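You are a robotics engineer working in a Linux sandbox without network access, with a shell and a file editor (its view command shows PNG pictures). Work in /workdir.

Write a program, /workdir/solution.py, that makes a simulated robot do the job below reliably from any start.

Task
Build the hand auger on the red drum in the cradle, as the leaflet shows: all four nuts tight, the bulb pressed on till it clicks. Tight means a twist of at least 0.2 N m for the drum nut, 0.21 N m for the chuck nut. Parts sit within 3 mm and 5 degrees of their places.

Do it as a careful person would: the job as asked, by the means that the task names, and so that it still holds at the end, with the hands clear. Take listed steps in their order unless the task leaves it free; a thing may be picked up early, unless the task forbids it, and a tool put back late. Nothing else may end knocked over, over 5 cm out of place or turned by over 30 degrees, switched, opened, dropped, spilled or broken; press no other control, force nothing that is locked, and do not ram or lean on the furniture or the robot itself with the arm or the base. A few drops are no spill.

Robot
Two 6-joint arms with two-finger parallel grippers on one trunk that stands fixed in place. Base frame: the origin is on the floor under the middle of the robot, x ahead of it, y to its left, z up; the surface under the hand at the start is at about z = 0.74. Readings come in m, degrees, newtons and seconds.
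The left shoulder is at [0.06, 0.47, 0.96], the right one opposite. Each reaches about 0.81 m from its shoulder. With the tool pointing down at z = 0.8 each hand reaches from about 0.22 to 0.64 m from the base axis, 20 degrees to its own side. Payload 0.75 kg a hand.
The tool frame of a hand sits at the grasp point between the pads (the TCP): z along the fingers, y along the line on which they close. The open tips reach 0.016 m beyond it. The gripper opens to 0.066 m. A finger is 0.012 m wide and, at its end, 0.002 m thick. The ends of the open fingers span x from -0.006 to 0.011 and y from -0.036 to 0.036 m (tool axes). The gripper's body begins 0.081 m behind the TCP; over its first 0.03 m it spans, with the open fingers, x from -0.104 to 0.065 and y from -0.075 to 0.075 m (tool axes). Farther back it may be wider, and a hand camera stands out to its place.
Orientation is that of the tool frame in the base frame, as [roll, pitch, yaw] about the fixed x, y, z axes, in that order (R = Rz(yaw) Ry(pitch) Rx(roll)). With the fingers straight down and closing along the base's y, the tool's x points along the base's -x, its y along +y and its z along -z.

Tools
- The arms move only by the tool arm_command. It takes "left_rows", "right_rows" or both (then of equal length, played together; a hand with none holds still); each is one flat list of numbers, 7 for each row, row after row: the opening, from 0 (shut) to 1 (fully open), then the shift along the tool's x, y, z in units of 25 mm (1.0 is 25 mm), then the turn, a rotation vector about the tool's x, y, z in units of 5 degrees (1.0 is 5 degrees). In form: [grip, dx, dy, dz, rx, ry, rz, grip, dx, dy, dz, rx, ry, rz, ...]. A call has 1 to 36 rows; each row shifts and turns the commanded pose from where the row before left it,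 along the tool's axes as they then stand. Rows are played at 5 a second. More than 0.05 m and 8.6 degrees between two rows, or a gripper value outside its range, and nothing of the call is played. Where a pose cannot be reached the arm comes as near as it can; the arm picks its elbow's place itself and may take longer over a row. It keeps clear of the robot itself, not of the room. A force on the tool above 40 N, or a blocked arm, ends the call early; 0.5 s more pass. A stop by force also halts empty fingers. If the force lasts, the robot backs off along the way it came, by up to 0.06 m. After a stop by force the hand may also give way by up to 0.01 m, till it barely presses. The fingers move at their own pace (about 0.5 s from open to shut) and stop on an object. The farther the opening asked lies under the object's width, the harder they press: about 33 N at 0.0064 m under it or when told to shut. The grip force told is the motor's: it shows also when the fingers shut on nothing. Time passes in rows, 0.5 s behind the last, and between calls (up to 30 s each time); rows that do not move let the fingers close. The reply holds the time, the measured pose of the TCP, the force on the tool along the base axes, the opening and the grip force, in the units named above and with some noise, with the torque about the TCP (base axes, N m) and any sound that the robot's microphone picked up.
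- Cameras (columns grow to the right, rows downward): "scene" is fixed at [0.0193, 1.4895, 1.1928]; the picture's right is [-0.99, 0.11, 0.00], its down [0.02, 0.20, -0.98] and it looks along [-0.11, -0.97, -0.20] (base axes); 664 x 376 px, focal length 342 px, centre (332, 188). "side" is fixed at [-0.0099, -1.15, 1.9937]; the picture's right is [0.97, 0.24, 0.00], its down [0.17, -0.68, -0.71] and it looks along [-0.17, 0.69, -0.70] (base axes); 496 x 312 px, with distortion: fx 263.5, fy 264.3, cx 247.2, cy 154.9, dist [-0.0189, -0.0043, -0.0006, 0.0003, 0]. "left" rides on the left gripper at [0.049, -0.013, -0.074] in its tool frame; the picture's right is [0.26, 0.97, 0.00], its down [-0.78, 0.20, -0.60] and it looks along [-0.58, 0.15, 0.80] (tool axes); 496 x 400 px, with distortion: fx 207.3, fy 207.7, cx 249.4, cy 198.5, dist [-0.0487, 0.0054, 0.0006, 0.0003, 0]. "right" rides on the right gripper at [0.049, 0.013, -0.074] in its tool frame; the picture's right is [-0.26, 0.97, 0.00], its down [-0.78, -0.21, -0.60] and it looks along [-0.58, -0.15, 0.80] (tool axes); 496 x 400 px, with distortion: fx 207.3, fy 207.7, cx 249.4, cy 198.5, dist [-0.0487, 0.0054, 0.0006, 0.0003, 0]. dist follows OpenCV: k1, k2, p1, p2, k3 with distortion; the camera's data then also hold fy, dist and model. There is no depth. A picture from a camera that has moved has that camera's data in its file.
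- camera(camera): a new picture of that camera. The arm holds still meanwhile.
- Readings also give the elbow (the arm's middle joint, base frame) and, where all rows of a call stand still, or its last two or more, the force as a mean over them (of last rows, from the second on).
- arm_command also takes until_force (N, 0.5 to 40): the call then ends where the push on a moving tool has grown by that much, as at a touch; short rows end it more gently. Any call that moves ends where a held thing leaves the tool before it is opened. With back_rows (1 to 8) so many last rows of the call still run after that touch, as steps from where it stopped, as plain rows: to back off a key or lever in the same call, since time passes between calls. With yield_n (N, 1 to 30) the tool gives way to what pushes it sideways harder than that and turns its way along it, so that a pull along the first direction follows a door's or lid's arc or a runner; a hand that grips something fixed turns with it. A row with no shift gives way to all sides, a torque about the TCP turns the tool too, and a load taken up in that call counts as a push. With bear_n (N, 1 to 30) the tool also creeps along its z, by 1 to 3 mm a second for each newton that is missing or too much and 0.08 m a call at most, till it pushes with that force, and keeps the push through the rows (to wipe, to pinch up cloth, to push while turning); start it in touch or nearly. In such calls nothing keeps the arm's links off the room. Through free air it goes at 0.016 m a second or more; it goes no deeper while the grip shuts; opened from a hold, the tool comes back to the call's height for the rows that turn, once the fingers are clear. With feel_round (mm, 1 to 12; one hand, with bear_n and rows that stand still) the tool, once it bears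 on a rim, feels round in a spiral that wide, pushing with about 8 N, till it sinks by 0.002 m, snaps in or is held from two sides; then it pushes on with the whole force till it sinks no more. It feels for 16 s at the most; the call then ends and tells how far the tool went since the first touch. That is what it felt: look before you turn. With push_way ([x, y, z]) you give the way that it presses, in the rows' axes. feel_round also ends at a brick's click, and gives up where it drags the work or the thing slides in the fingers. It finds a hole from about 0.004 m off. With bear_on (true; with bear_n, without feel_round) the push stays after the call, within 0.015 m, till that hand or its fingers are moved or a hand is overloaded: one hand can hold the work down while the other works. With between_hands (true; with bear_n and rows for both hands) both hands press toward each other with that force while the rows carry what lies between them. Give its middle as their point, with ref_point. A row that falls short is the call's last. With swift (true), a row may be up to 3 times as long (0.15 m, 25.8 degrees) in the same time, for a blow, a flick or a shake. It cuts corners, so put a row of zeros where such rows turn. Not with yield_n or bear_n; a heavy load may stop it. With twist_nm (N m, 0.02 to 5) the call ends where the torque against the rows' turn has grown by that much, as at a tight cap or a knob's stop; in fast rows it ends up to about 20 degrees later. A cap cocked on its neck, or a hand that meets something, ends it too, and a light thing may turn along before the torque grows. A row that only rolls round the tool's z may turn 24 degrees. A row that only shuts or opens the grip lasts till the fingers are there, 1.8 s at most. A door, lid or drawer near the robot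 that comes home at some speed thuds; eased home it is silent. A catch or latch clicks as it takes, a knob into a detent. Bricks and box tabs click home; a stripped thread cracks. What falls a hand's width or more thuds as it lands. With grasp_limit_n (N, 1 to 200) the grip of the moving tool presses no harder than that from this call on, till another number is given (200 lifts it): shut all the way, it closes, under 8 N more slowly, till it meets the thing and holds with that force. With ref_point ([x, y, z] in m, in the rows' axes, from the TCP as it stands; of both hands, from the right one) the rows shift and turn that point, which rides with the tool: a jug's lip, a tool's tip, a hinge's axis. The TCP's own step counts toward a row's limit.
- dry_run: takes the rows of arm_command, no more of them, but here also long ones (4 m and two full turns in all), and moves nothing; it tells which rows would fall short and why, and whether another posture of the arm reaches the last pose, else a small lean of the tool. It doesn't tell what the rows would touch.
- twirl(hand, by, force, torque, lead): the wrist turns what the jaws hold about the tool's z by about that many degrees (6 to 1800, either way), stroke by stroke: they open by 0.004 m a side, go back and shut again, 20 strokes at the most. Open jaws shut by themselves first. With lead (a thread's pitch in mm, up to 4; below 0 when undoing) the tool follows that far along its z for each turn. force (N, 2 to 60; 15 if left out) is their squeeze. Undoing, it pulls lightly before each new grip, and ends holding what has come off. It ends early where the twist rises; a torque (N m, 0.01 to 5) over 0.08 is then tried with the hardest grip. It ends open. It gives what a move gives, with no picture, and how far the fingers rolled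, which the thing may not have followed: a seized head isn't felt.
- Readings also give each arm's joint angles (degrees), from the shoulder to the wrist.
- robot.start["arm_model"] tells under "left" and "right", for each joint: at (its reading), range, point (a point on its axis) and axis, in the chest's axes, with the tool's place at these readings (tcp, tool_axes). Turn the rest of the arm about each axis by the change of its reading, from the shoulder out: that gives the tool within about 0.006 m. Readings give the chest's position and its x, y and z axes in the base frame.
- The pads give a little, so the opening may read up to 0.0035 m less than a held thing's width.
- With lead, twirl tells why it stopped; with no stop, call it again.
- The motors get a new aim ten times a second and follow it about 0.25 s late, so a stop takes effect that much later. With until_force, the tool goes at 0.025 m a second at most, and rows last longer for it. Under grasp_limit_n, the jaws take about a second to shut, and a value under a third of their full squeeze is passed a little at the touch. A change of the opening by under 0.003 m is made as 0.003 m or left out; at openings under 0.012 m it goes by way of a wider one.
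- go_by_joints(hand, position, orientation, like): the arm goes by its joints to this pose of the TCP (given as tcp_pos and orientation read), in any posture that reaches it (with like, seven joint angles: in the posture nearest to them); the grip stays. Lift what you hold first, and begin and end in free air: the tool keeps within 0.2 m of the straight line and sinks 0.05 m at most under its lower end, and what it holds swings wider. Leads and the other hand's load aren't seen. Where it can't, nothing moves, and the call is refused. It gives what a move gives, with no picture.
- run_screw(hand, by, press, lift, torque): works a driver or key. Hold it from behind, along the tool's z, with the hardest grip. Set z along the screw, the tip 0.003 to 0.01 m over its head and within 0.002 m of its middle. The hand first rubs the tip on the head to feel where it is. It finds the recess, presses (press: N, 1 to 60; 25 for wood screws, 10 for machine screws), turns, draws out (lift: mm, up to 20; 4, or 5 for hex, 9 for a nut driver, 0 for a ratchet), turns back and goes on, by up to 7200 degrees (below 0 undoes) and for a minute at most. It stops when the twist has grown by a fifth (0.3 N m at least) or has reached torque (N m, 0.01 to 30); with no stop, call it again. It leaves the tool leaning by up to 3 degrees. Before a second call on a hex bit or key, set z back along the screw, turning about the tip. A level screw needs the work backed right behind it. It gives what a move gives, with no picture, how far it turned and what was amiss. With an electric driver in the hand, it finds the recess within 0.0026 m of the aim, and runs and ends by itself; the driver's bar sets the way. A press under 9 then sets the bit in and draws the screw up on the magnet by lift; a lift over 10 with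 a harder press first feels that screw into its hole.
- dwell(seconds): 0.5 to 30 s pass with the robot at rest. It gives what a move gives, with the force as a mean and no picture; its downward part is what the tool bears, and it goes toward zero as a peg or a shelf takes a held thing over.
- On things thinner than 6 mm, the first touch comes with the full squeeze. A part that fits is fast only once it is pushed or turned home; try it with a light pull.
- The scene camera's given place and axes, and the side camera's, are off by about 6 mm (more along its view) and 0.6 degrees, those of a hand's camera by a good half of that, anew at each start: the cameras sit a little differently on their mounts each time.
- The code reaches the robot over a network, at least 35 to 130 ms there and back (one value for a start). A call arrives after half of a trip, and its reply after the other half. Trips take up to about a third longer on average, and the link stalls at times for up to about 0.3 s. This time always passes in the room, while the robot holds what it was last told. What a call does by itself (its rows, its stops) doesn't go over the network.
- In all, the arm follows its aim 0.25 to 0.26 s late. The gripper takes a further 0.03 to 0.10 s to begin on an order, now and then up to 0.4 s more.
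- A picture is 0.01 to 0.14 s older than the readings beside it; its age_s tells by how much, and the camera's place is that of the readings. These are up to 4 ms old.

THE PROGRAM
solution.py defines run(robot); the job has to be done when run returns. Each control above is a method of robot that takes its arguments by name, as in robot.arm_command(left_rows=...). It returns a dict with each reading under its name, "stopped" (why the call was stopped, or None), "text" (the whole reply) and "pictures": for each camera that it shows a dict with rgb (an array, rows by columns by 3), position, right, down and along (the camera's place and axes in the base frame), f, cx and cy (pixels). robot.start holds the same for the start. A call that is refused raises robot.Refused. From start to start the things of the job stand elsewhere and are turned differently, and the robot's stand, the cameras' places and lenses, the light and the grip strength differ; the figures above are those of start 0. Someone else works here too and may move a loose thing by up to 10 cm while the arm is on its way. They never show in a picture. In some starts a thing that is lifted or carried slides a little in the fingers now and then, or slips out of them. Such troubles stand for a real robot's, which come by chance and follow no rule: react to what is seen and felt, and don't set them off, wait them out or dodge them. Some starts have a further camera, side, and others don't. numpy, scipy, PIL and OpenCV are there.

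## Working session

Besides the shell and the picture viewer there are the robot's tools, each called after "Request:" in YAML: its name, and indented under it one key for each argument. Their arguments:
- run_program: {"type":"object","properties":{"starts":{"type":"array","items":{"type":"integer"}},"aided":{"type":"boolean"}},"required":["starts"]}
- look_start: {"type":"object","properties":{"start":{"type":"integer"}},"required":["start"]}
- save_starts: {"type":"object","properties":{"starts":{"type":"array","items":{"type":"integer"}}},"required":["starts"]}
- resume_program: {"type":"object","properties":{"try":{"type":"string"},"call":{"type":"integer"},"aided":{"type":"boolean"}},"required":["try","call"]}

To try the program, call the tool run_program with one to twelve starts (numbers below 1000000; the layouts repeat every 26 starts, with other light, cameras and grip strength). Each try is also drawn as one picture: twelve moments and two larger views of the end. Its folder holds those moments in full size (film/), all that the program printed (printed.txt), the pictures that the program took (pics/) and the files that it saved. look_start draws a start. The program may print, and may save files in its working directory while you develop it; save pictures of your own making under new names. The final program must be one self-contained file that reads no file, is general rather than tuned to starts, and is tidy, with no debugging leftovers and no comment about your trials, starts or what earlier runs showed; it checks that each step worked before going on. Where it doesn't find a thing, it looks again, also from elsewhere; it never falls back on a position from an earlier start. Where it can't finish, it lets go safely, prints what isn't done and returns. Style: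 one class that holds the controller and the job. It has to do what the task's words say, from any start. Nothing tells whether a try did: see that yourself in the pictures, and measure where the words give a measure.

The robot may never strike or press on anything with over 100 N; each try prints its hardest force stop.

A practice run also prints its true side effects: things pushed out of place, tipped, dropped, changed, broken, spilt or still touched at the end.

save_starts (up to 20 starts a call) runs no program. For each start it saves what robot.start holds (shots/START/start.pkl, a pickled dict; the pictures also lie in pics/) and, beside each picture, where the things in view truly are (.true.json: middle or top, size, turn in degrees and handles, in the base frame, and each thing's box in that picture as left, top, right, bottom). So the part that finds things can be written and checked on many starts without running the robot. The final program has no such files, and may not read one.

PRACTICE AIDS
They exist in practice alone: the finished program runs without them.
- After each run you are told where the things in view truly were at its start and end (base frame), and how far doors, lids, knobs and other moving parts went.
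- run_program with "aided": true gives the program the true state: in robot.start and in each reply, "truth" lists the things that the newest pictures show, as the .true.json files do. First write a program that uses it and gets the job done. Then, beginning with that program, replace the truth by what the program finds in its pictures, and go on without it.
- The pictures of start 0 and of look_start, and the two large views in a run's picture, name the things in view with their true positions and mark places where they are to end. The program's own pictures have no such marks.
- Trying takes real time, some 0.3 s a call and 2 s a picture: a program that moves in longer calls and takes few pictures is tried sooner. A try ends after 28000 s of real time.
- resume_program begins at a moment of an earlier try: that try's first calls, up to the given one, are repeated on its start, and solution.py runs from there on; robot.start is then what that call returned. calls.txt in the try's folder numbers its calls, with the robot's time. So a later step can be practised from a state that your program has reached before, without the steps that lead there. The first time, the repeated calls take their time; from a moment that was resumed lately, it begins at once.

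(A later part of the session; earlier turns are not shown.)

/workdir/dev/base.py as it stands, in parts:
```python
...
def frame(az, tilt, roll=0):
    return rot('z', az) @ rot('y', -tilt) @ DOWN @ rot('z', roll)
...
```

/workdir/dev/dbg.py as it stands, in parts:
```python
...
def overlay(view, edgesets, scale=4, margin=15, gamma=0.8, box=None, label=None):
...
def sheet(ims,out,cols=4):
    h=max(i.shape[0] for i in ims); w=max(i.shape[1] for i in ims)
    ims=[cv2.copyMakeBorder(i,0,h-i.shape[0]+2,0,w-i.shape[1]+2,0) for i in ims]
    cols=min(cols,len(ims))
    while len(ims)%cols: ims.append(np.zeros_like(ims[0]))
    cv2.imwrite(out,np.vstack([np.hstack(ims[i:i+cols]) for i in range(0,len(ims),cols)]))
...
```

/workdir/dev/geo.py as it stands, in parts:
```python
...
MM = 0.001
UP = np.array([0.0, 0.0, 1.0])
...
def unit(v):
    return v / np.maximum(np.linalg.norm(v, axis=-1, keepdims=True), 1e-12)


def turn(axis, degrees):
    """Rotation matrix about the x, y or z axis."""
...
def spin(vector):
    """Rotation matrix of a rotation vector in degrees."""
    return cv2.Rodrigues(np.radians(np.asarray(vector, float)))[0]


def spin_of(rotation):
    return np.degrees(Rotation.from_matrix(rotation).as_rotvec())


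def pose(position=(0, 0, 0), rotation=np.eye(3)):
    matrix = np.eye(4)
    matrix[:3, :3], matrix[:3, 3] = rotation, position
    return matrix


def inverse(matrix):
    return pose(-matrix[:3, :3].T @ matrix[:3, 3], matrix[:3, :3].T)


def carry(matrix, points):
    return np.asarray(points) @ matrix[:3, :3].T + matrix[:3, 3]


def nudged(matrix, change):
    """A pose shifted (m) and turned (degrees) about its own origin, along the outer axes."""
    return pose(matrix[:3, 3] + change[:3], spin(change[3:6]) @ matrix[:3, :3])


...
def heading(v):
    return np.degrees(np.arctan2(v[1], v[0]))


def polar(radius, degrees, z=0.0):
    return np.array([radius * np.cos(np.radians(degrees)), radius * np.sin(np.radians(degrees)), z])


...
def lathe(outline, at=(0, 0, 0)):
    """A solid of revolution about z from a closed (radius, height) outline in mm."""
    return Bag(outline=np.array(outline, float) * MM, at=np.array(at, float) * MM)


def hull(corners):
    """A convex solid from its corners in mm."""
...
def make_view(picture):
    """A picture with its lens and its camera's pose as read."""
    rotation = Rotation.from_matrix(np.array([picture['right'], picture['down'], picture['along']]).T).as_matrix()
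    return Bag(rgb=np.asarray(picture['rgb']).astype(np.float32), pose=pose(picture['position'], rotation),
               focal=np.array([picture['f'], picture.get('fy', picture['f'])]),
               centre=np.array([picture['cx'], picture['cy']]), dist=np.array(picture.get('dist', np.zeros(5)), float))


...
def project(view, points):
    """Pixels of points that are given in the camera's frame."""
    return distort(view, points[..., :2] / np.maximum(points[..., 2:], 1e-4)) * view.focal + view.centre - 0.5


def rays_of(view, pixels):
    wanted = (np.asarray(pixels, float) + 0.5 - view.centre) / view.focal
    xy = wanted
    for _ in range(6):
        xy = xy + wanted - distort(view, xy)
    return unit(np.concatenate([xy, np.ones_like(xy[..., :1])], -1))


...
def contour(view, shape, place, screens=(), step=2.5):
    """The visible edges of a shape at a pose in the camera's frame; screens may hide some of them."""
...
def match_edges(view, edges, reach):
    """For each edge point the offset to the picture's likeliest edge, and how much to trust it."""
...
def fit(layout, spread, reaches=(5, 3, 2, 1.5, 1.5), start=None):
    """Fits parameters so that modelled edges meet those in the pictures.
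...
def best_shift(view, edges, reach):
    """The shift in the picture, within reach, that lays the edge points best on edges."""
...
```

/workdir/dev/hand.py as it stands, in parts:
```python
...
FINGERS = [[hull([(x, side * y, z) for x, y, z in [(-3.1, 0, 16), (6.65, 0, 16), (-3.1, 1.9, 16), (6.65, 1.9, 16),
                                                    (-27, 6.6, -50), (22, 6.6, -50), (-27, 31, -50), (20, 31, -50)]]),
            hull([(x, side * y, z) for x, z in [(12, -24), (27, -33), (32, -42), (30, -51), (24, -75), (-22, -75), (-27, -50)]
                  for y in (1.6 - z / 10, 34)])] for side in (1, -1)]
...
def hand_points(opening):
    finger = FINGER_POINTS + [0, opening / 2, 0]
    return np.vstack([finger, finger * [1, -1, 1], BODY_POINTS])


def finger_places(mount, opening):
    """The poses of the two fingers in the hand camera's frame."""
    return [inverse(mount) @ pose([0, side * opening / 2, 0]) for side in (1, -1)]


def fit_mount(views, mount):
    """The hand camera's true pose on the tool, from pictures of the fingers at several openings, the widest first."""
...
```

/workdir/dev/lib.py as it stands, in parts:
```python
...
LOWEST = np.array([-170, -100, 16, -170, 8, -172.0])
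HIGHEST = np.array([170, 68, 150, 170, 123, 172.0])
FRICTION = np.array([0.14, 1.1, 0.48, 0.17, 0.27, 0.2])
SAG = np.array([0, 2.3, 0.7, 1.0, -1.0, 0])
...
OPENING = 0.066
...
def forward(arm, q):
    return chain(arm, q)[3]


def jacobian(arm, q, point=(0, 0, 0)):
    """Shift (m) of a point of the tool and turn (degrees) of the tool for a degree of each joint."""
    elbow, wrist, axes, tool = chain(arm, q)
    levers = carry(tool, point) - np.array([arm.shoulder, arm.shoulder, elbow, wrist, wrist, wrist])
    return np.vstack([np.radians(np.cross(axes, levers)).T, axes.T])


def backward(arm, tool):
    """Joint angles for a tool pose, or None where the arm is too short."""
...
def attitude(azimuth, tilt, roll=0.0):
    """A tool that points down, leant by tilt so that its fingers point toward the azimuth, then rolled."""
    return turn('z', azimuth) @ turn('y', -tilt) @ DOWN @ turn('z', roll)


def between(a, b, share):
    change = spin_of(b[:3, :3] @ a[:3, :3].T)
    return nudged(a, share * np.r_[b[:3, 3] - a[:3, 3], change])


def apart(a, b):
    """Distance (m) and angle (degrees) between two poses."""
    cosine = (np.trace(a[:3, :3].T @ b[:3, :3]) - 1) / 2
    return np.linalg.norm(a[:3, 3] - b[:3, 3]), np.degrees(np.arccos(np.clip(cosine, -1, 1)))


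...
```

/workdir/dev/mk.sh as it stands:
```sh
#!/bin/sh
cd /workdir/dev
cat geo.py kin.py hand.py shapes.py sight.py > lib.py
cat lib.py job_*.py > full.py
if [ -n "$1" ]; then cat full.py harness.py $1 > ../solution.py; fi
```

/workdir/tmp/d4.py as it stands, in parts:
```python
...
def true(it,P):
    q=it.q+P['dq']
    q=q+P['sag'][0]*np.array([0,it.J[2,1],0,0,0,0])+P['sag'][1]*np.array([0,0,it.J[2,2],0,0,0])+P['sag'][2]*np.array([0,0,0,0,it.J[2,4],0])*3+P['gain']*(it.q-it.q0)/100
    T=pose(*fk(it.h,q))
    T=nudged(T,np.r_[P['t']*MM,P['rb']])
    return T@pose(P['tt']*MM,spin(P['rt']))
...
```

```bash
cd /workdir; cat > dev/shapes.py <<'E'


# ---------------------------------------------------------------- the parts (mm, from the middle of each one's foot)

TABLE, RIM, STUD_CIRCLE = 0.740, 0.803, 82.0
LUGS = (0, 120, 240)


def lug(azimuth, low, high):
    outline = [(65.6, 11.7), (65.6, -11.7)] + [polar(9.7, angle)[:2] + [STUD_CIRCLE, 0] for angle in (-90, -45, 0, 45, 90)]
    return hull([turn('z', azimuth) @ [x, y, z] for x, y in outline for z in (low, high)])


def kind(name, shape, posts):
    """A kind of part; posts are upright cylinders (x, y, radius, foot, top) that hold it, for keeping clear."""
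    return Bag(name=name, shape=shape, posts=np.array(posts, float) * MM)


def around(radius, low, high):
    return [(*polar(STUD_CIRCLE, azimuth)[:2], radius, low, high) for azimuth in LUGS]


DRUM = kind('drum',
            [lathe([(0, -18.5), (66.9, -18.5), (66.9, 0), (64.7, 0), (64.7, -16.5), (0, -16.5)])]
            + [lug(azimuth, -5.5, 0) for azimuth in LUGS]
            + [lathe([(0, 0), (2.65, 0), (2.65, 18.6), (1.95, 19.3), (0, 19.3)], polar(STUD_CIRCLE, azimuth)) for azimuth in LUGS],
            [(0, 0, 67, -63, 0), (0, 0, 85, -63, -20), (0, 70, 45, -63, -50), (0, -70, 45, -63, -50)]
            + around(11, -6, 0) + around(3, 0, 19.5))
COIL = kind('coil', [], [(0, 0, 64, 0, 30), (0, 0, 30, 30, 50), (0, 0, 4, 0, 196)])
COVER = kind('cover', [], [(0, 0, 67, 0, 25), (0, 0, 45, 0, 45), (0, 0, 20, 0, 58), (0, 0, 12, 0, 128)] + around(11, 0, 6))
RING = kind('ring', [], [(0, 0, 21, 0, 9)])
GRIP = kind('grip', [], [(0, 0, 19, 0, 46)] + [(x, 0, 10, 0, 46) for x in range(25, 110, 10)])
COLLET = kind('collet', [], [(0, 0, 8, 0, 14)])
NUT = kind('nut', [], [(0, 0, 12.5, 0, 15)])
CHUCK = kind('chuck', [], [(0, 0, 16, 0, 36)])
BULB = kind('bulb', [], [(0, 0, 12, 0, 47)])
E
cat > dev/sight.py <<'E'


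def aimed(view, place, shift):
    """A pose swung about the camera so that it moves by some pixels in the picture."""
    middle = place[:3, 3]
    axis = np.cross(unit(middle), rays_of(view, project(view, middle) + shift))
    return pose(rotation=spin(np.degrees(axis))) @ place


def edge_score(view, edges):
    if edges.outer.sum() < 8:
        return 0.0
    offset, trust = match_edges(view, edges, 2)
    return (trust * (abs(offset) < 1.5))[edges.outer].mean()


def sight(view, shape, place, reach, yaws=(0,)):
    """A large thing's pose in the camera's frame, from a guess that may be off by reach pixels and by one of some yaws."""
    edges = contour(view, shape, place, view.screens, 5)
    if len(edges.local) < 20:
        return None
    place = aimed(view, place, best_shift(view, edges, reach)[0])
    spread = [0.01, 0.01, 0.015, 4, 4, 4]
    for reaches in ((6, 4), (4, 3, 2, 1.5, 1.5)):
        turned = [place @ pose(rotation=turn('z', yaw)) for yaw in yaws]
        place = max(turned, key=lambda guess: edge_score(view, contour(view, shape, guess, view.screens, 4)))
        found = fit(lambda x: [(view, shape, nudged(place, x), view.screens)], spread, reaches)
        found.place = place = nudged(place, found.x)
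    return found
E
cat > dev/job_0.py <<'E'


# ---------------------------------------------------------------- the job

OFFSET_SPREAD = np.array([1.5, 1.5, 2, 3, 3, 3, 0.006, 0.006, 0.006, 0.25, 0.25, 0.25])


class Trouble(Exception):
    """A step that did not work out."""


class Job:
    """The controller of the two arms and the steps of building the auger."""

    def __init__(self, robot):
        self.robot = robot
        self.arms = [Bag(name=name, side=side, shoulder=np.array([0.06, 0.47 * side, 0.96]), grip=1.0, way=np.zeros(6),
                         offsets=np.zeros(12), held=None) for name, side in (('left', 1), ('right', -1))]
        self.things, self.sightings, self.drum = [], [], None
        self.sense(robot.start)
        for arm in self.arms:
            arm.aim = arm.q + self.lead(arm, arm.q, arm.way)
            arm.mount = inverse(forward(arm, arm.q)) @ make_view(robot.start['pictures'][arm.name]).pose

    # ------------------------------------------------------------ moving

    def sense(self, reply):
        self.reply = reply
        for arm in self.arms:
            rotation = Rotation.from_euler('xyz', reply[arm.name + '_orientation'], degrees=True).as_matrix()
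            arm.q = backward(arm, pose(reply[arm.name + '_tcp_pos'], rotation))
            arm.opening = reply[arm.name + '_opening']

    @staticmethod
    def tool(arm, q=None, offsets=None):
        """Where the tool truly is at some joint readings, by default the present ones."""
        offsets = arm.offsets if offsets is None else offsets
        return pose(offsets[6:9]) @ forward(arm, (arm.q if q is None else q) + offsets[:6])

    def eye(self, arm, q=None, offsets=None):
        offsets = arm.offsets if offsets is None else offsets
        return self.tool(arm, q, offsets) @ pose(rotation=spin(offsets[9:])) @ arm.mount

    @staticmethod
    def joints(arm, tool):
        """The joint readings that put the tool at a pose, or None if it is out of reach."""
        q = backward(arm, pose(-arm.offsets[6:9]) @ tool)
        if q is not None and (LOWEST < q - arm.offsets[:6]).all() and (q - arm.offsets[:6] < HIGHEST).all():
            return q - arm.offsets[:6]
        return None

    @staticmethod
    def lead(arm, q, way):
        """How far the joints' aims must lie beyond their places, against weight and friction."""
        return np.degrees(jacobian(arm, q)[2]) * SAG + way * FRICTION

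    def play(self, arm, aims, grips=None, **options):
        """Sends aims for the joints as rows; tells whether all of them were played."""
        rows, last = [], arm.aim
        for aim, grip in zip(aims, grips or [arm.grip] * len(aims)):
            distance, angle = apart(forward(arm, last), forward(arm, aim))
            stages = np.linspace(last, aim, int(max(distance / 0.04, angle / 7.5)) + 2)
            for a, b in zip(stages, stages[1:]):
                step = inverse(forward(arm, a)) @ forward(arm, b)
                rows.append([grip, *step[:3, 3] / 0.025, *spin_of(step[:3, :3]) / 5])
            last, arm.grip = aim, grip
        arm.aim = last
        for first in range(0, len(rows), 36):
            flat = [float(value) for row in rows[first:first + 36] for value in row]
            self.sense(self.robot.arm_command(**{arm.name + '_rows': flat}, **options))
            if self.reply['stopped']:
                arm.way = np.zeros(6)
                arm.aim = arm.q + self.lead(arm, arm.q, arm.way)
                return False
        return True

    def follow(self, arm, path, pace=0.03, rest=2, **options):
        """Leads the arm through joint readings in free air, by pace metres a row at the most."""
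        aims, last = [], arm.q
        for q in path:
            distance, angle = apart(forward(arm, last), forward(arm, q))
            arm.way = np.where(abs(q - last) > 0.02, np.sign(q - last), arm.way)
            count = int(max(distance / pace, angle / 6, abs(q - last).max() / 6)) + 1
            aims += [stage + self.lead(arm, stage, arm.way) for stage in np.linspace(last, q, count + 1)[1:]]
            last = q
        done = self.play(arm, aims + aims[-1:] * rest, **options)
        arm.aim = arm.q + self.lead(arm, arm.q, arm.way)
        return done

    def straight(self, arm, start, end, step=0.02):
        """Joint readings along a straight line of the tool, or None if part of it is out of reach."""
        distance, angle = apart(start, end)
        count = int(max(distance / step, angle / 6)) + 1
        path = [self.joints(arm, between(start, end, (k + 1) / count)) for k in range(count)]
        return None if any(q is None for q in path) else path

    def line(self, arm, tool, pace=0.02, **options):
        path = self.straight(arm, self.tool(arm), tool, pace)
        if path is None:
            raise Trouble('a straight way is out of reach')
        return self.follow(arm, path, 1.1 * pace, **options)

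    def settle(self, arm, tool, point=(0, 0, 0), across=0.5 * MM, along=1.5 * MM, tries=6):
        """Corrects the arm till a point of the tool is at its place; tells how far off it is sideways."""
        weights = np.array([1 / 0.1 / MM, 1 / 0.1 / MM, 1 / 0.4 / along, 2.5, 2.5, 2.5])
        for attempt in range(tries + 1):
            now = self.tool(arm)
            miss = np.r_[carry(tool, point) - carry(now, point), spin_of(tool[:3, :3] @ now[:3, :3].T)]
            if attempt == tries or np.hypot(*miss[:2]) < across and abs(miss[2]) < along and np.linalg.norm(miss[3:]) < 0.8:
                return np.hypot(*miss[:2])
            slope = jacobian(arm, arm.q + arm.offsets[:6], point) * weights[:, None]
            reluctance = np.ones(6)
            for _ in range(2):
                step = np.linalg.solve(slope.T @ slope + np.diag(reluctance ** 2), slope.T @ (miss * weights))
                reluctance = np.where(step * arm.way < 0, 1 + 12 * FRICTION, reluctance)
            step[abs(step) * np.linalg.norm(slope, axis=0) < 0.7] = 0
            self.follow(arm, [arm.q + step], rest=1)

    def set_grip(self, arm, opening, **options):
        """Opens or shuts the fingers to a width in metres."""
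        self.play(arm, [arm.aim] * 2, [float(np.clip(opening / OPENING, 0, 1))] * 2, **options)

    # ------------------------------------------------------------ keeping clear

    def posts(self, but=()):
        """The upright cylinders (x, y, radius, foot, top) that hold the known things."""
        rows = [np.c_[carry(thing.place, thing.kind.posts * [1, 1, 0, 0, 0] @ np.eye(5, 3))[:, :2], thing.kind.posts[:, 2],
                      thing.kind.posts[:, 3:] + thing.place[2, 3]]
                for thing in self.things if not any(thing is other for other in but)]
        return np.vstack(rows + [np.zeros((0, 5))])

    @staticmethod
    def clearance(points, posts):
        """How far some points are from the table, the leaflets behind it and the posts."""
        room = min(points[:, 2].min() - TABLE, 0.8 * (0.75 + 0.72 * (points[:, 2] - TABLE) - points[:, 0]).min())
        low, high = points.min(0) - 0.03, points.max(0) + 0.03
        near = ((posts[:, :2] + posts[:, 2:3] > low[:2]) & (posts[:, :2] - posts[:, 2:3] < high[:2])).all(1)
        posts = posts[near & (posts[:, 4] > low[2])]
        points = points[points[:, 2] < posts[:, 4].max(initial=0) + 0.03, None]
        radial = np.hypot(points[..., 0] - posts[:, 0], points[..., 1] - posts[:, 1]) - posts[:, 2]
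        upright = np.maximum(points[..., 2] - posts[:, 4], posts[:, 3] - points[..., 2])
        return min(room, np.maximum(radial, upright).min(initial=0.03))

    def body(self, arm, opening=None):
        """Points on the hand and on what it holds, in the tool's frame."""
        points = [hand_points(arm.opening if opening is None else opening)]
        if arm.held:
            points += [carry(arm.held.grasp, [[x, y, 0] + polar(radius, angle, z) for angle in range(0, 360, 20)
                                              for z in np.linspace(foot, top, 2 + int((top - foot) / 0.02))])
                       for x, y, radius, foot, top in arm.held.kind.posts]
        return np.vstack(points)

    def raised(self, arm, tool, height):
        """The joint readings with the tool lifted to a height, and drawn in as far as reach demands."""
        inward = unit((arm.shoulder - tool[:3, 3]) * [1, 1, 0])
        for back in np.arange(0, 0.2, 0.01):
            q = self.joints(arm, pose(UP * max(height - tool[2, 3], 0) + back * inward) @ tool)
            if q is not None:
                return q
        return self.joints(arm, tool)

    def travel(self, arm, goal, pace=0.035):
        """Takes the tool to a pose by the lowest way that is clear."""
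        if self.joints(arm, goal) is None:
            raise Trouble('a place is out of reach')
        for _ in range(3):
            here, body, posts = self.tool(arm), self.body(arm), self.posts([arm.held])
            ends = [self.clearance(carry(tool, body), posts) for tool in (here, goal)]
            best = None
            for height in np.r_[0, np.arange(min(here[2, 3], goal[2, 3]) + 0.03, 1.2, 0.03)]:
                corners = [arm.q] + [self.raised(arm, tool, height) for tool in (here, goal) if tool[2, 3] < height]
                corners = [q for q in corners if q is not None] + [self.joints(arm, goal)]
                short = 0
                for a, b in zip(corners, corners[1:]):
                    for q in np.linspace(a, b, 2 + int(abs(b - a).max() / 2))[1:]:
                        tool = self.tool(arm, q)
                        points = carry(tool, body)
                        away = [np.linalg.norm((tool - end)[:2, 3]) for end in (here, goal)]
                        need = min(0.025, *(room - MM + 0.2 * apart(tool, end)[0] for room, end in zip(ends, (here, goal))))
                        floor = min(0.83, TABLE - 0.02 + 1.5 * min(away))
                        short = max(short, need - self.clearance(points, posts), floor - points[:, 2].min())
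                if best is None or short < best[0]:
                    best = short, corners[1:]
                if short <= 0:
                    break
            if self.follow(arm, best[1], pace) and apart(self.tool(arm), goal)[0] < 0.02:
                return
        raise Trouble('the arm does not get where it should')

    def park(self, arm):
        self.travel(arm, pose([0.3, 0.47 * arm.side, 1.05], attitude(0, 0)))

    # ------------------------------------------------------------ looking

    def look(self, arm):
        view = make_view(self.robot.camera(camera=arm.name)['pictures'][arm.name])
        view.arm, view.q, view.opening, view.pose = arm, arm.q, arm.opening, self.eye(arm)
        view.screens = list(zip(FINGERS, finger_places(arm.mount, arm.opening)))
        return view

    def gauge_camera(self, arm):
        """Finds how the camera sits on the hand, from the fingers seen against the wall."""
        best = 0.0, arm.mount
        for azimuth, tilt in ((0, 70), (-25, 60), (15, 45)):
            self.travel(arm, pose([0.45, 0.3 * arm.side, 1.1], attitude(azimuth * arm.side, tilt)))
            views = []
            for opening in (OPENING, 0.033, 0.016):
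                self.set_grip(arm, opening)
                views.append(self.look(arm))
            self.set_grip(arm, OPENING)
            mount, score = fit_mount(views, arm.mount)
            best = max(best, (score, mount), key=lambda pair: pair[0])
            if score > 0.85:
                break
        arm.mount = best[1]

    def vantage(self, arm, target, swing, tilt, roll, spot):
        """A clear tool pose that has a target at a spot of the tool's frame, or farther along the camera's ray through it."""
        radial = heading(target - arm.shoulder)
        body, posts = self.body(arm), self.posts([arm.held])
        for farther in np.arange(1, 2.5, 0.1):
            rotation = attitude(radial + swing, tilt, roll)
            tool = pose(target - rotation @ (arm.mount[:3, 3] + farther * (spot - arm.mount[:3, 3])), rotation)
            q = self.joints(arm, tool)
            if q is not None and q[2] > 28 and self.clearance(carry(tool, body), posts) > 0.02:
                return tool
        return None

    def sight_drum(self, view, reach, yaws=(0,)):
        found = sight(view, DRUM.shape, inverse(view.pose) @ self.drum.place, reach, yaws)
        if found and found.score > 0.55:
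            noise = 4 * found.covariance + np.diag(np.array([0.3 * MM] * 3 + [0.1] * 3) ** 2)
            self.sightings.append(Bag(arm=view.arm, q=view.q, place=found.place, weight=np.linalg.inv(np.linalg.cholesky(noise))))
            self.reconcile()
        return found

    def reconcile(self):
        """Finds the joints' offsets and the drum's place that best explain all sightings of the drum."""
        def misfit(x):
            drum = pose(x[24:27], turn('z', x[27]))
            rows = [x[:24] / np.tile(OFFSET_SPREAD, 2), [(x[26] - RIM) / 0.002]]
            for seen in self.sightings:
                place = inverse(self.eye(seen.arm, seen.q, x[:12] if seen.arm.side > 0 else x[12:24])) @ drum
                change = cv2.Rodrigues(place[:3, :3] @ seen.place[:3, :3].T)[0].ravel()
                rows.append(seen.weight @ np.r_[(place - seen.place)[:3, 3], np.degrees(change)])
            return np.concatenate(rows)

        start = np.r_[self.arms[0].offsets, self.arms[1].offsets, self.drum.place[:3, 3], heading(self.drum.place[:3, 0])]
        scale = np.r_[OFFSET_SPREAD, OFFSET_SPREAD, 0.006, 0.006, 0.006, 2]
        self.fitted = least_squares(misfit, start, x_scale=scale, loss='soft_l1', f_scale=2, max_nfev=8)
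        x = self.fitted.x
        self.arms[0].offsets, self.arms[1].offsets, self.drum.place = x[:12], x[12:24], pose(x[24:27], turn('z', x[27]))

    def gauge_arm(self, arm):
        """Looks at the drum from many sides, to learn how the arm's readings are off."""
        count = 0
        for swing, tilt, roll in ((0, 25, 0), (0, 10, 40), (35, 35, 0), (45, 55, 15), (0, 55, 0), (-45, 55, -15),
                                  (-35, 35, 0), (0, 15, -45), (0, 40, 0)):
            tool = self.vantage(arm, self.drum.place[:3, 3], swing, tilt, roll, np.array([0.005, 0, 0.14]))
            if tool is not None:
                self.travel(arm, tool)
                found = self.sight_drum(self.look(arm), 40 if count < 2 else 15, np.arange(-12, 13, 4) if count < 2 else (-4, 0, 4))
                count += bool(found and found.score > 0.55)
        if count < 3:
            raise Trouble('the drum is not seen well enough')
E
cat > dev/harness.py <<'E'


import pickle, time, sys, os
np.set_printoptions(precision=2, suppress=True, linewidth=170)
KINDS = {k.name: k for k in (DRUM, COIL, COVER, RING, GRIP, COLLET, NUT, CHUCK, BULB)}
NAMES = {'auger drum': DRUM, 'cable coil': COIL, 'drum cover': COVER, 'thrust ring': RING, 'pistol grip': GRIP, 'cable collet': COLLET,
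         'drum nut': NUT, 'chuck nut': CHUCK, 'auger bulb': BULB}
class Spy:
    def __init__(s, robot, calls=0):
        s.robot = robot; s.start = robot.start; s.Refused = robot.Refused; s.calls = calls; s.log = []; s.truth = robot.start.get('truth'); s.tag = ''
    def __getattr__(s, name):
        def call(**kw):
            r = getattr(s.robot, name)(**kw); s.calls += 1
            if r.get('truth') is not None and name == 'camera': s.truth = r['truth']
            s.log.append(dict(n=s.calls, name=name, kw=kw, tag=s.tag, r={k: v for k, v in r.items() if k not in ('pictures',)}))
            if r.get('stopped'): print(f'  [{s.calls}] stopped:', r['stopped'], flush=True)
            elif name != 'camera' and 'short' in r.get('text', ''): print(f'  [{s.calls}] short:', [l for l in r['text'].split('\n') if 'short' in l], flush=True)
            return r
        return call
class Dev(Job):
    def __init__(s, robot):
        s.views = []; super().__init__(Spy(robot)); s.t0 = time.time()
    def look(s, arm):
        v = super().look(arm); v.n = s.robot.calls; v.tag = s.robot.tag; v.truth = s.robot.truth
        w = Bag(**vars(v)); w.rgb = v.rgb.astype(np.uint8); w.arm = arm.name; w.screens = None; w.tool = s.tool(arm); w.mount = arm.mount; w.offsets = arm.offsets
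        w.things = [(t.kind.name, t.place.copy()) for t in s.things]; w.held = arm.held and (arm.held.kind.name, arm.held.grasp.copy())
        s.views.append(w); return v
    def say(s, *a): print(f'[{s.robot.calls} {s.reply["clock"]:.0f}s {time.time() - s.t0:.0f}]', *a, flush=True)
    def dump(s):
        pickle.dump(s.views, open('views.pkl', 'wb')); pickle.dump(s.robot.log, open('log.pkl', 'wb'))
    def mark(s, name):
        d = {k: v for k, v in vars(s).items() if k not in ('robot', 'views', 'reply', 'fitted')}
        pickle.dump((s.robot.calls, d), open(f'state_{name}.pkl', 'wb')); s.say('MARK', name)
    @classmethod
    def resume(c, robot, path):
        s = c.__new__(c); calls, d = pickle.load(open(path, 'rb')); vars(s).update(d); s.robot = Spy(robot, calls); s.views = []; s.reply = robot.start; s.t0 = time.time()
        for t in s.things: t.kind = KINDS.get(t.kind.name, t.kind)
        return s
    def layout(s):
        return s.layout_number
    def seed(s):
        for i in range(26):
            st = pickle.load(open(f'/workdir/shots/{i}/start.pkl', 'rb'))
            if np.allclose(st['left_tcp_pos'], s.robot.start['left_tcp_pos'], atol=.001): break
        else: raise Exception('no layout')
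        s.layout_number = i; seen = []
        import json, glob
        for f in glob.glob(f'/workdir/shots/{i}/pics/*.true.json'):
            for t in json.load(open(f))['things']:
                if t['name'] in NAMES and t['centre'] not in seen:
                    seen.append(t['centre']); s.things.append(Bag(kind=NAMES[t['name']], place=place_of(t)))
        s.drum = s.thing(DRUM)
    def thing(s, kind, k=0): return [t for t in s.things if t.kind is kind][k]
def place_of(t):
    k = NAMES[t['name']]; c = np.array(t['centre']); p = np.r_[c[:2], t['foot_top_z'][0]]; yaw = t['yaw']
    if k is DRUM: return pose([c[0] - .012, c[1], RIM])
    if k is COVER: yaw += 90; p -= polar(.012, yaw)
    if k is GRIP: p -= polar(.0475, yaw)
    return pose(p, turn('z', yaw))
def run(robot):
    j = begin(robot)
    try: main(j)
    finally: j.dump(); j.say('end')
E
cat > dev/e2.py <<'E'
def begin(robot): return Dev(robot)
def main(j):
    j.seed(); L,R=j.arms
    j.park(R); j.gauge_camera(L); j.gauge_arm(L); j.say(L.offsets[:6],L.offsets[6:9]*1000,L.offsets[9:],j.drum.place[:3,3]*1000,heading(j.drum.place[:3,0]),len(j.sightings),np.sqrt(np.mean(j.fitted.fun[25:]**2)))
    j.park(L); j.gauge_camera(R); j.gauge_arm(R); j.say(R.offsets[:6],R.offsets[6:9]*1000,R.offsets[9:],j.drum.place[:3,3]*1000,heading(j.drum.place[:3,0]),len(j.sightings),np.sqrt(np.mean(j.fitted.fun[25:]**2)))
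    j.park(R); j.mark('gauged')
    for arm in j.arms:
        for t in j.things:
            near=min(j.arms,key=lambda a:np.linalg.norm((a.shoulder-t.place[:3,3])[:2]))
            if near is not arm or t.kind is DRUM: continue
            h=t.kind.posts[:,4].max(); j.robot.tag=t.kind.name
            spot={COIL.name:[-.03,0,.12],COVER.name:[0,0,.11],GRIP.name:[-.01,0,.07]}.get(t.kind.name,[-.005,0,.02])
            for swing,tilt in ((0,10),(30,40),(-30,40),(0,55)) if t.kind is not NUT else ((0,20),(0,55)):
                c=t.place[:3,3]+UP*h*(.35 if t.kind is COIL else .5)+(t.place[:3,0]*.045 if t.kind is GRIP else 0)
                tool=j.vantage(arm,c,swing,tilt,0,np.array(spot))
                if tool is None: j.say('no vantage',t.kind.name,swing,tilt); continue
                j.travel(arm,tool); j.look(arm)
        j.park(arm)
E
dev/mk.sh e2.py; python -c "import solution"; python - <<'E'
import pickle
s=pickle.load(open('/workdir/shots/0/start.pkl','rb')); print(s.keys())
E
```

```text
dict_keys(['stopped', 'text', 'clock', 'left_tcp_pos', 'left_orientation', 'left_force', 'left_ft_torque', 'left_opening', 'left_grip_force', 'left_joint angles', 'left_elbow', 'right_tcp_pos', 'right_orientation', 'right_force', 'right_ft_torque', 'right_opening', 'right_grip_force', 'right_joint angles', 'right_elbow', 'chest position', 'chest axes', 'pictures', 'arm_model'])
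```

Request:
run_program:
  starts: [0,7]
  aided: true

```text
start 0: the program ran to its end; ended at 249 s after 102 calls; force stops 0; side effects: none; picture: runs/015_start0/film.png
truly, at the start (base frame, m): cable coil middle [0.625, 0.358, 0.838], turned -96.0 degrees; drum cover middle [0.421, 0.311, 0.804], turned -60.0 degrees; thrust ring middle [0.614, 0.204, 0.744], turned 58.0 degrees; pistol grip middle [0.591, -0.093, 0.763], turned 2.0 degrees; cable collet middle [0.393, 0.027, 0.747], turned 149.0 degrees; drum nut middle [0.321, -0.046, 0.747], turned -125.0 degrees; drum nut middle [0.661, -0.163, 0.747], turned 102.0 degrees; drum nut middle [0.53, -0.211, 0.747], turned -40.0 degrees; chuck nut middle [0.319, -0.193, 0.758], turned 10.0 degrees; auger bulb middle [0.412, -0.236, 0.763], turned 11.0 degrees; auger parts board middle [0.4, -0.115, 0.749], turned -90.0 degrees; auger drum middle [0.538, 0.1, 0.787], turned -90.0 degrees; thick washer middle [0.407, -0.319, 0.758], turned -90.0 degrees; thick washer middle [0.407, -0.373, 0.758], turned -90.0 degrees; sleeve board middle [0.435, -0.4, 0.751], turned -90.0 degrees; thumb nut middle [0.407, -0.427, 0.756], turned -90.0 degrees
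truly, at the end (base frame, m): cable coil middle [0.625, 0.358, 0.838], turned -96.0 degrees; drum cover middle [0.477, 0.336, 0.804], turned -60.0 degrees; thrust ring middle [0.614, 0.204, 0.744], turned 58.0 degrees; pistol grip middle [0.591, -0.093, 0.763], turned 2.0 degrees; cable collet middle [0.393, 0.027, 0.747], turned 149.0 degrees; drum nut middle [0.321, -0.046, 0.747], turned -125.0 degrees; drum nut middle [0.53, -0.211, 0.747], turned -40.0 degrees; chuck nut middle [0.319, -0.193, 0.758], turned 10.0 degrees; auger bulb middle [0.412, -0.236, 0.763], turned 11.0 degrees; thumb nut middle [0.407, -0.481, 0.756], turned -90.0 degrees; thumb nut middle [0.407, -0.427, 0.756], turned -90.0 degrees; thick washer middle [0.407, -0.373, 0.758], turned -90.0 degrees; long sleeve middle [0.467, -0.481, 0.766], turned -90.0 degrees; long sleeve middle [0.467, -0.427, 0.766], turned -90.0 degrees; sleeve board middle [0.435, -0.4, 0.751], turned -90.0 degrees; thick washer middle [0.407, -0.319, 0.758], turned -90.0 degrees
truly, parts that move: light switch rocker turns from -7 (shut) to 7 (open) degrees: 7 at the start, 7 to 7 on the way, 7 at the end
[28 54s 37] [-0.   -0.48 -0.03  2.79  0.15  0.81] [ 0.    0.   -5.15] [0.11 0.12 0.01] [529.93 109.83 803.53] 0.883384217855973 9 0.788584654271369
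[51 94s 61] [ 0.01  0.35 -0.12  0.01 -0.77  0.43] [0.47 3.57 2.7 ] [ 0.04 -0.01  0.  ] [526.38 102.23 803.25] 0.43078169705463826 16 0.7036744719624917
[52 99s 63] MARK gauged
[58 113s 70] no vantage coil 0 55
[65 131s 80] no vantage cover 0 55
[67 136s 82] no vantage ring 30 40
[67 136s 82] no vantage ring -30 40
[67 136s 82] no vantage ring 0 55
[74 156s 93] no vantage collet 0 55
[81 178s 104] no vantage grip 0 55
[83 183s 107] no vantage nut 0 55
[85 188s 110] no vantage nut 0 55
[87 192s 112] no vantage nut 0 55
  [93] short: ["right hand out of reach, approached as far as the arm can: row 18 (row 18: the arm would meet the robot's body; short by 0.004 m and 0.0 degrees)"]
[94 216s 126] no vantage chuck 0 55
[101 243s 140] no vantage bulb 0 55
[102 249s 142] end

start 7: the program crashed; ended at 145 s after 70 calls; force stops 0; side effects: none; picture: runs/015_start7/film.png
truly, at the start (base frame, m): cable coil middle [0.584, 0.302, 0.838], turned -114.0 degrees; drum cover middle [0.369, 0.315, 0.804], turned -64.0 degrees; thrust ring middle [0.627, 0.087, 0.744], turned -46.0 degrees; pistol grip middle [0.565, -0.082, 0.763], turned 92.0 degrees; cable collet middle [0.361, 0.058, 0.747], turned -170.0 degrees; drum nut middle [0.308, 0.137, 0.747], turned -114.0 degrees; drum nut middle [0.656, -0.111, 0.747], turned -77.0 degrees; drum nut middle [0.465, -0.065, 0.747], turned -10.0 degrees; chuck nut middle [0.312, -0.055, 0.767], turned 33.0 degrees; auger bulb middle [0.345, 0.005, 0.763], turned 177.0 degrees; auger parts board middle [0.348, -0.129, 0.749], turned -91.0 degrees; thick washer middle [0.357, -0.319, 0.758], turned -90.0 degrees; short sleeve middle [0.417, -0.319, 0.762], turned -90.0 degrees; auger drum middle [0.487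, 0.1, 0.787], turned -90.0 degrees; thick washer middle [0.357, -0.373, 0.758], turned -90.0 degrees; short sleeve middle [0.417, -0.373, 0.762], turned -90.0 degrees
truly, at the end (base frame, m): cable coil middle [0.584, 0.302, 0.838], turned -114.0 degrees; drum cover middle [0.369, 0.315, 0.804], turned -64.0 degrees; thrust ring middle [0.627, 0.087, 0.744], turned -46.0 degrees; pistol grip middle [0.565, -0.082, 0.763], turned 92.0 degrees; cable collet middle [0.361, 0.058, 0.747], turned -170.0 degrees; drum nut middle [0.308, 0.137, 0.747], turned -114.0 degrees; drum nut middle [0.656, -0.111, 0.747], turned -77.0 degrees; drum nut middle [0.465, -0.065, 0.747], turned -10.0 degrees; chuck nut middle [0.312, -0.055, 0.767], turned 33.0 degrees; auger bulb middle [0.345, 0.005, 0.763], turned 177.0 degrees; auger drum middle [0.487, 0.1, 0.787], turned -90.0 degrees; auger parts board middle [0.348, -0.129, 0.749], turned -91.0 degrees; thumb nut middle [0.357, -0.481, 0.756], turned -90.0 degrees; thumb nut middle [0.357, -0.427, 0.756], turned -90.0 degrees; long sleeve middle [0.417, -0.481, 0.766], turned -90.0 degrees; long sleeve middle [0.417, -0.427, 0.766], turned -90.0 degrees
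[26 49s 34] [ 0.   -0.57  0.03  1.36  1.49  5.01] [-0.   -0.   -4.43] [0.19 0.27 0.03] [473.26 105.18 803.47] 0.9462245214165971 8 0.9037596921349679
[49 89s 58] [ 0.19  0.52 -0.32 -2.    3.32 -0.16] [0.56 2.24 1.92] [-0.37  0.45 -0.  ] [467.63  97.24 803.27] 0.16781551662345748 15 1.090148845844849
[50 95s 60] MARK gauged
[56 110s 68] no vantage coil 0 55
[63 129s 77] no vantage cover 0 55
[65 134s 80] no vantage ring 30 40
[65 134s 80] no vantage ring -30 40
[65 134s 80] no vantage ring 0 55
  [68] short: ["left hand out of reach, approached as far as the arm can: row 22 (row 22: the arm would meet the robot's body; short by 0.007 m and 0.0 degrees)"]
  [69] short: ["left hand out of reach, approached as far as the arm can: row 1 (row 1: the arm would meet the robot's body; short by 0.025 m and 1.0 degrees)"]
  [70] short: ["left hand out of reach, approached as far as the arm can: row 1 (row 1: the arm would meet the robot's body; short by 0.02 m and 0.0 degrees)"]
[70 145s 85] end
Traceback (most recent call last):
  File "solution.py", line 827, in run
    try: main(j)
         ~~~~^^^
  File "solution.py", line 845, in main
    j.travel(arm,tool); j.look(arm)
    ~~~~~~~~^^^^^^^^^^
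  File "solution.py", line 688, in travel
    raise Trouble('the arm does not get where it should')
<run_path>.Trouble: the arm does not get where it should
```

```bash
cd /workdir; cat > tmp/vs.py <<'E'
import sys; sys.path.insert(0,'/workdir/dev')
from lib import *; from dbg import *
def views(run):
    V=pickle.load(open(f'/workdir/runs/{run}/views.pkl','rb'))
    for v in V: v.rgb=v.rgb.astype(np.float32); v.screens=list(zip(FINGERS,finger_places(v.mount,v.opening)))
    return V
if __name__=='__main__':
    V=views(sys.argv[1]); a,b=int(sys.argv[2]),int(sys.argv[3]); sc=float(sys.argv[4]) if len(sys.argv)>4 else .75
    sheet([overlay(v,[],sc,label=f'{v.n} {v.tag}') for v in V if a<=v.n<=b],'/workdir/tmp/v.png',int(3/sc+.01))
E
python tmp/vs.py 015_start0 53 75; cp tmp/v.png tmp/v2.png; python tmp/vs.py 015_start0 76 105
python - <<'E'
import pickle
L=pickle.load(open('/workdir/runs/015_start7/log.pkl','rb'))
for l in L[-3:]: print({k:v for k,v in l['r'].items() if k.startswith('left') })
L=pickle.load(open('/workdir/runs/015_start0/log.pkl','rb'))
for l in L[92:93]: print({k:v for k,v in l['r'].items() if k.startswith('right') })
E
```

```text
{'left_tcp_pos': [0.2549, 0.0965, 0.8164], 'left_orientation': [-174.0, 38.5, 165.0], 'left_force': [-0.4, -2.5, 3.6], 'left_ft_torque': [0.17, -0.16, 0.21], 'left_opening': 0.0659, 'left_grip_force': 0.0, 'left_joint angles': [75.8, 20.7, 0.0, 124.9, -76.7, 30.2, 126.3], 'left_elbow': [0.0999, 0.313, 1.2201], 'left hand out of reach, approached as far as the arm can': "row 22 (row 22: the arm would meet the robot's body; short by 0.007 m and 0.0 degrees)", "left joints allow a turn about the tool's z of": [0.0, -40.0]}
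{'left_tcp_pos': [0.2548, 0.0965, 0.816], 'left_orientation': [-174.1, 38.5, 164.8], 'left_force': [0.4, -3.3, 3.3], 'left_ft_torque': [0.13, -0.17, 0.2], 'left_opening': 0.0659, 'left_grip_force': 0.1, 'left_joint angles': [75.9, 20.8, 0.0, 124.9, -76.8, 30.1, 126.3], 'left_elbow': [0.0999, 0.313, 1.219], 'left hand out of reach, approached as far as the arm can': "row 1 (row 1: the arm would meet the robot's body; short by 0.025 m and 1.0 degrees)", "left joints allow a turn about the tool's z of": [0.0, -40.0]}
{'left_tcp_pos': [0.2547, 0.0967, 0.8158], 'left_orientation': [-174.1, 38.5, 164.7], 'left_force': [0.5, -1.4, 3.8], 'left_ft_torque': [0.1, -0.2, 0.24], 'left_opening': 0.0659, 'left_grip_force': 0.0, 'left_joint angles': [75.9, 20.8, 0.0, 124.9, -76.8, 30.1, 126.3], 'left_elbow': [0.0999, 0.313, 1.219], 'left hand out of reach, approached as far as the arm can': "row 1 (row 1: the arm would meet the robot's body; short by 0.02 m and 0.0 degrees)", "left joints allow a turn about the tool's z of": [0.0, -40.0]}
{'right_tcp_pos': [0.2817, -0.2048, 0.7835], 'right_orientation': [-179.2, 41.1, -162.5], 'right_force': [0.9, 2.2, 3.4], 'right_ft_torque': [-0.02, -0.26, -0.15], 'right_opening': 0.0658, 'right_grip_force': 0.1, 'right_joint angles': [67.3, 20.3, 0.0, 142.7, -108.9, 32.7, 154.2], 'right_elbow': [0.1217, -0.3229, 1.2212], 'right hand out of reach, approached as far as the arm can': "row 18 (row 18: the arm would meet the robot's body; short by 0.004 m and 0.0 degrees)", "right joints allow a turn about the tool's z of": [0.0, -10.0]}
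```

View /workdir/tmp/v2.png

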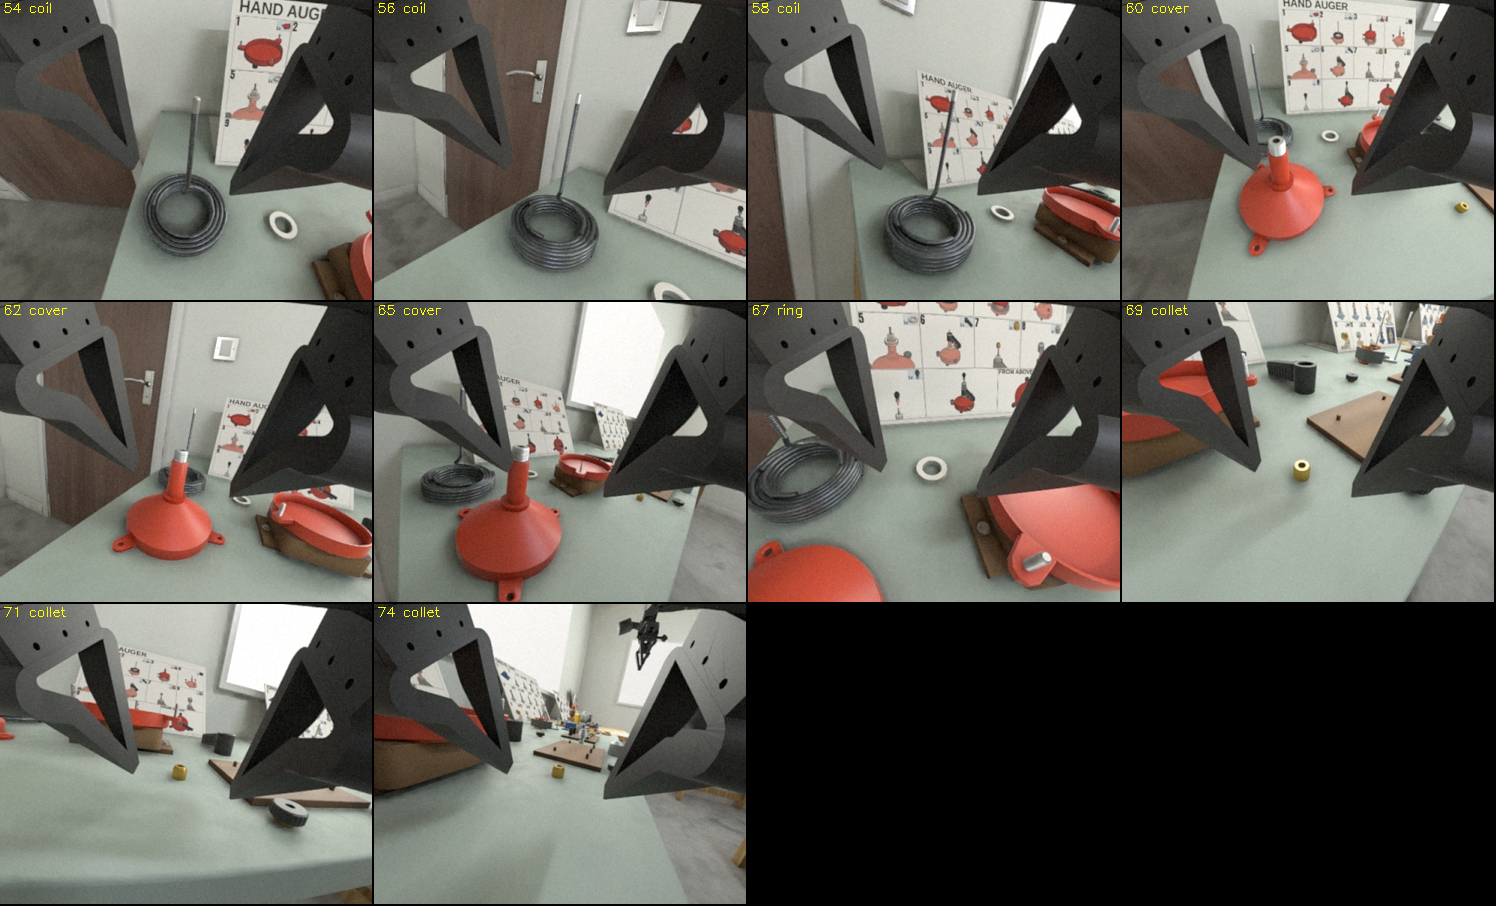

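View /workdir/tmp/v.png

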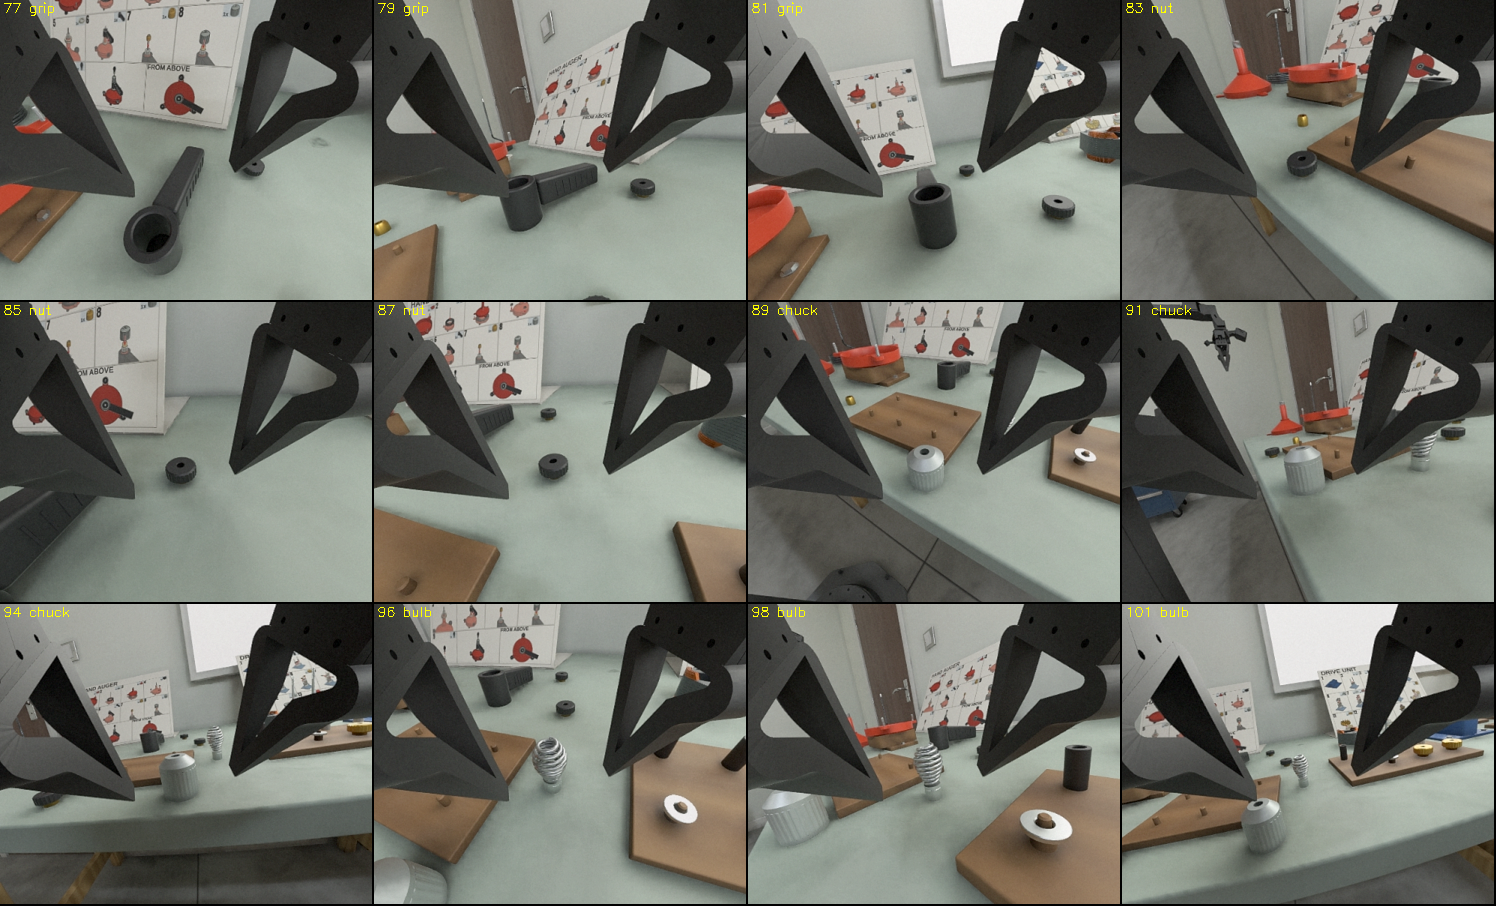

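View /workdir/start0/pics/000_side.png

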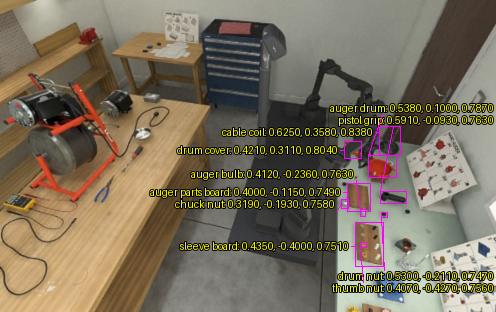

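```bash
cd /workdir; cat > tmp/zoom.py <<'E'
import sys; sys.path.insert(0,'/workdir/tmp')
from vs import *
def crop(v,c,half,size=370,gamma=.7,edges=[]):
    return overlay(v,edges,size,gamma=gamma,box=(max(0,int(c[0]-half)),max(0,int(c[1]-half)),int(c[0]+half),int(c[1]+half)),label=f'{v.n}')
if __name__=='__main__':
    V=views(sys.argv[1]); ims=[]
    for a in sys.argv[3:]:
        n,x,y,h=map(int,a.split(',')); v=[v for v in V if v.n==n][0]
        ims.append(crop(v,(495-x,399-y),h,int(sys.argv[2])))
    sheet(ims,'/workdir/tmp/v.png',1500//int(sys.argv[2]))
E
python tmp/zoom.py 015_start0 490 56,245,240,130 58,240,250,135 62,230,265,90 65,180,295,105 79,240,265,80 77,215,280,90; cp tmp/v.png tmp/v2.png;  python tmp/zoom.py 015_start0 370 67,245,222,32 69,240,225,22 71,240,225,18 71,385,278,36 87,240,220,28 81,414,276,30 89,237,222,38 91,245,222,40 94,238,230,40 96,236,220,45 98,240,225,45 101,187,295,45
python - <<'E'
import sys; sys.path.insert(0,'dev')
from lib import *
for p,o in (([0.2549, 0.0965, 0.8164],[-174.0, 38.5, 165.0]),([0.2817, -0.2048, 0.7835],[-179.2, 41.1, -162.5])):
    T=pose(p,Rotation.from_euler('xyz',o,degrees=True).as_matrix()); P=carry(T,hand_points(.066))
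    print([(z,P[P[:,2]<z,0].min().round(3)) for z in np.arange(.83,1,.02).round(2)])
E
```

```text
[(np.float64(0.83), np.float64(0.162)), (np.float64(0.85), np.float64(0.145)), (np.float64(0.87), np.float64(0.145)), (np.float64(0.89), np.float64(0.145)), (np.float64(0.91), np.float64(0.145)), (np.float64(0.93), np.float64(0.14)), (np.float64(0.95), np.float64(0.12)), (np.float64(0.97), np.float64(0.106)), (np.float64(0.99), np.float64(0.1))]
[(np.float64(0.83), np.float64(0.169)), (np.float64(0.85), np.float64(0.169)), (np.float64(0.87), np.float64(0.169)), (np.float64(0.89), np.float64(0.16)), (np.float64(0.91), np.float64(0.137)), (np.float64(0.93), np.float64(0.122)), (np.float64(0.95), np.float64(0.114)), (np.float64(0.97), np.float64(0.114)), (np.float64(0.99), np.float64(0.114))]
```

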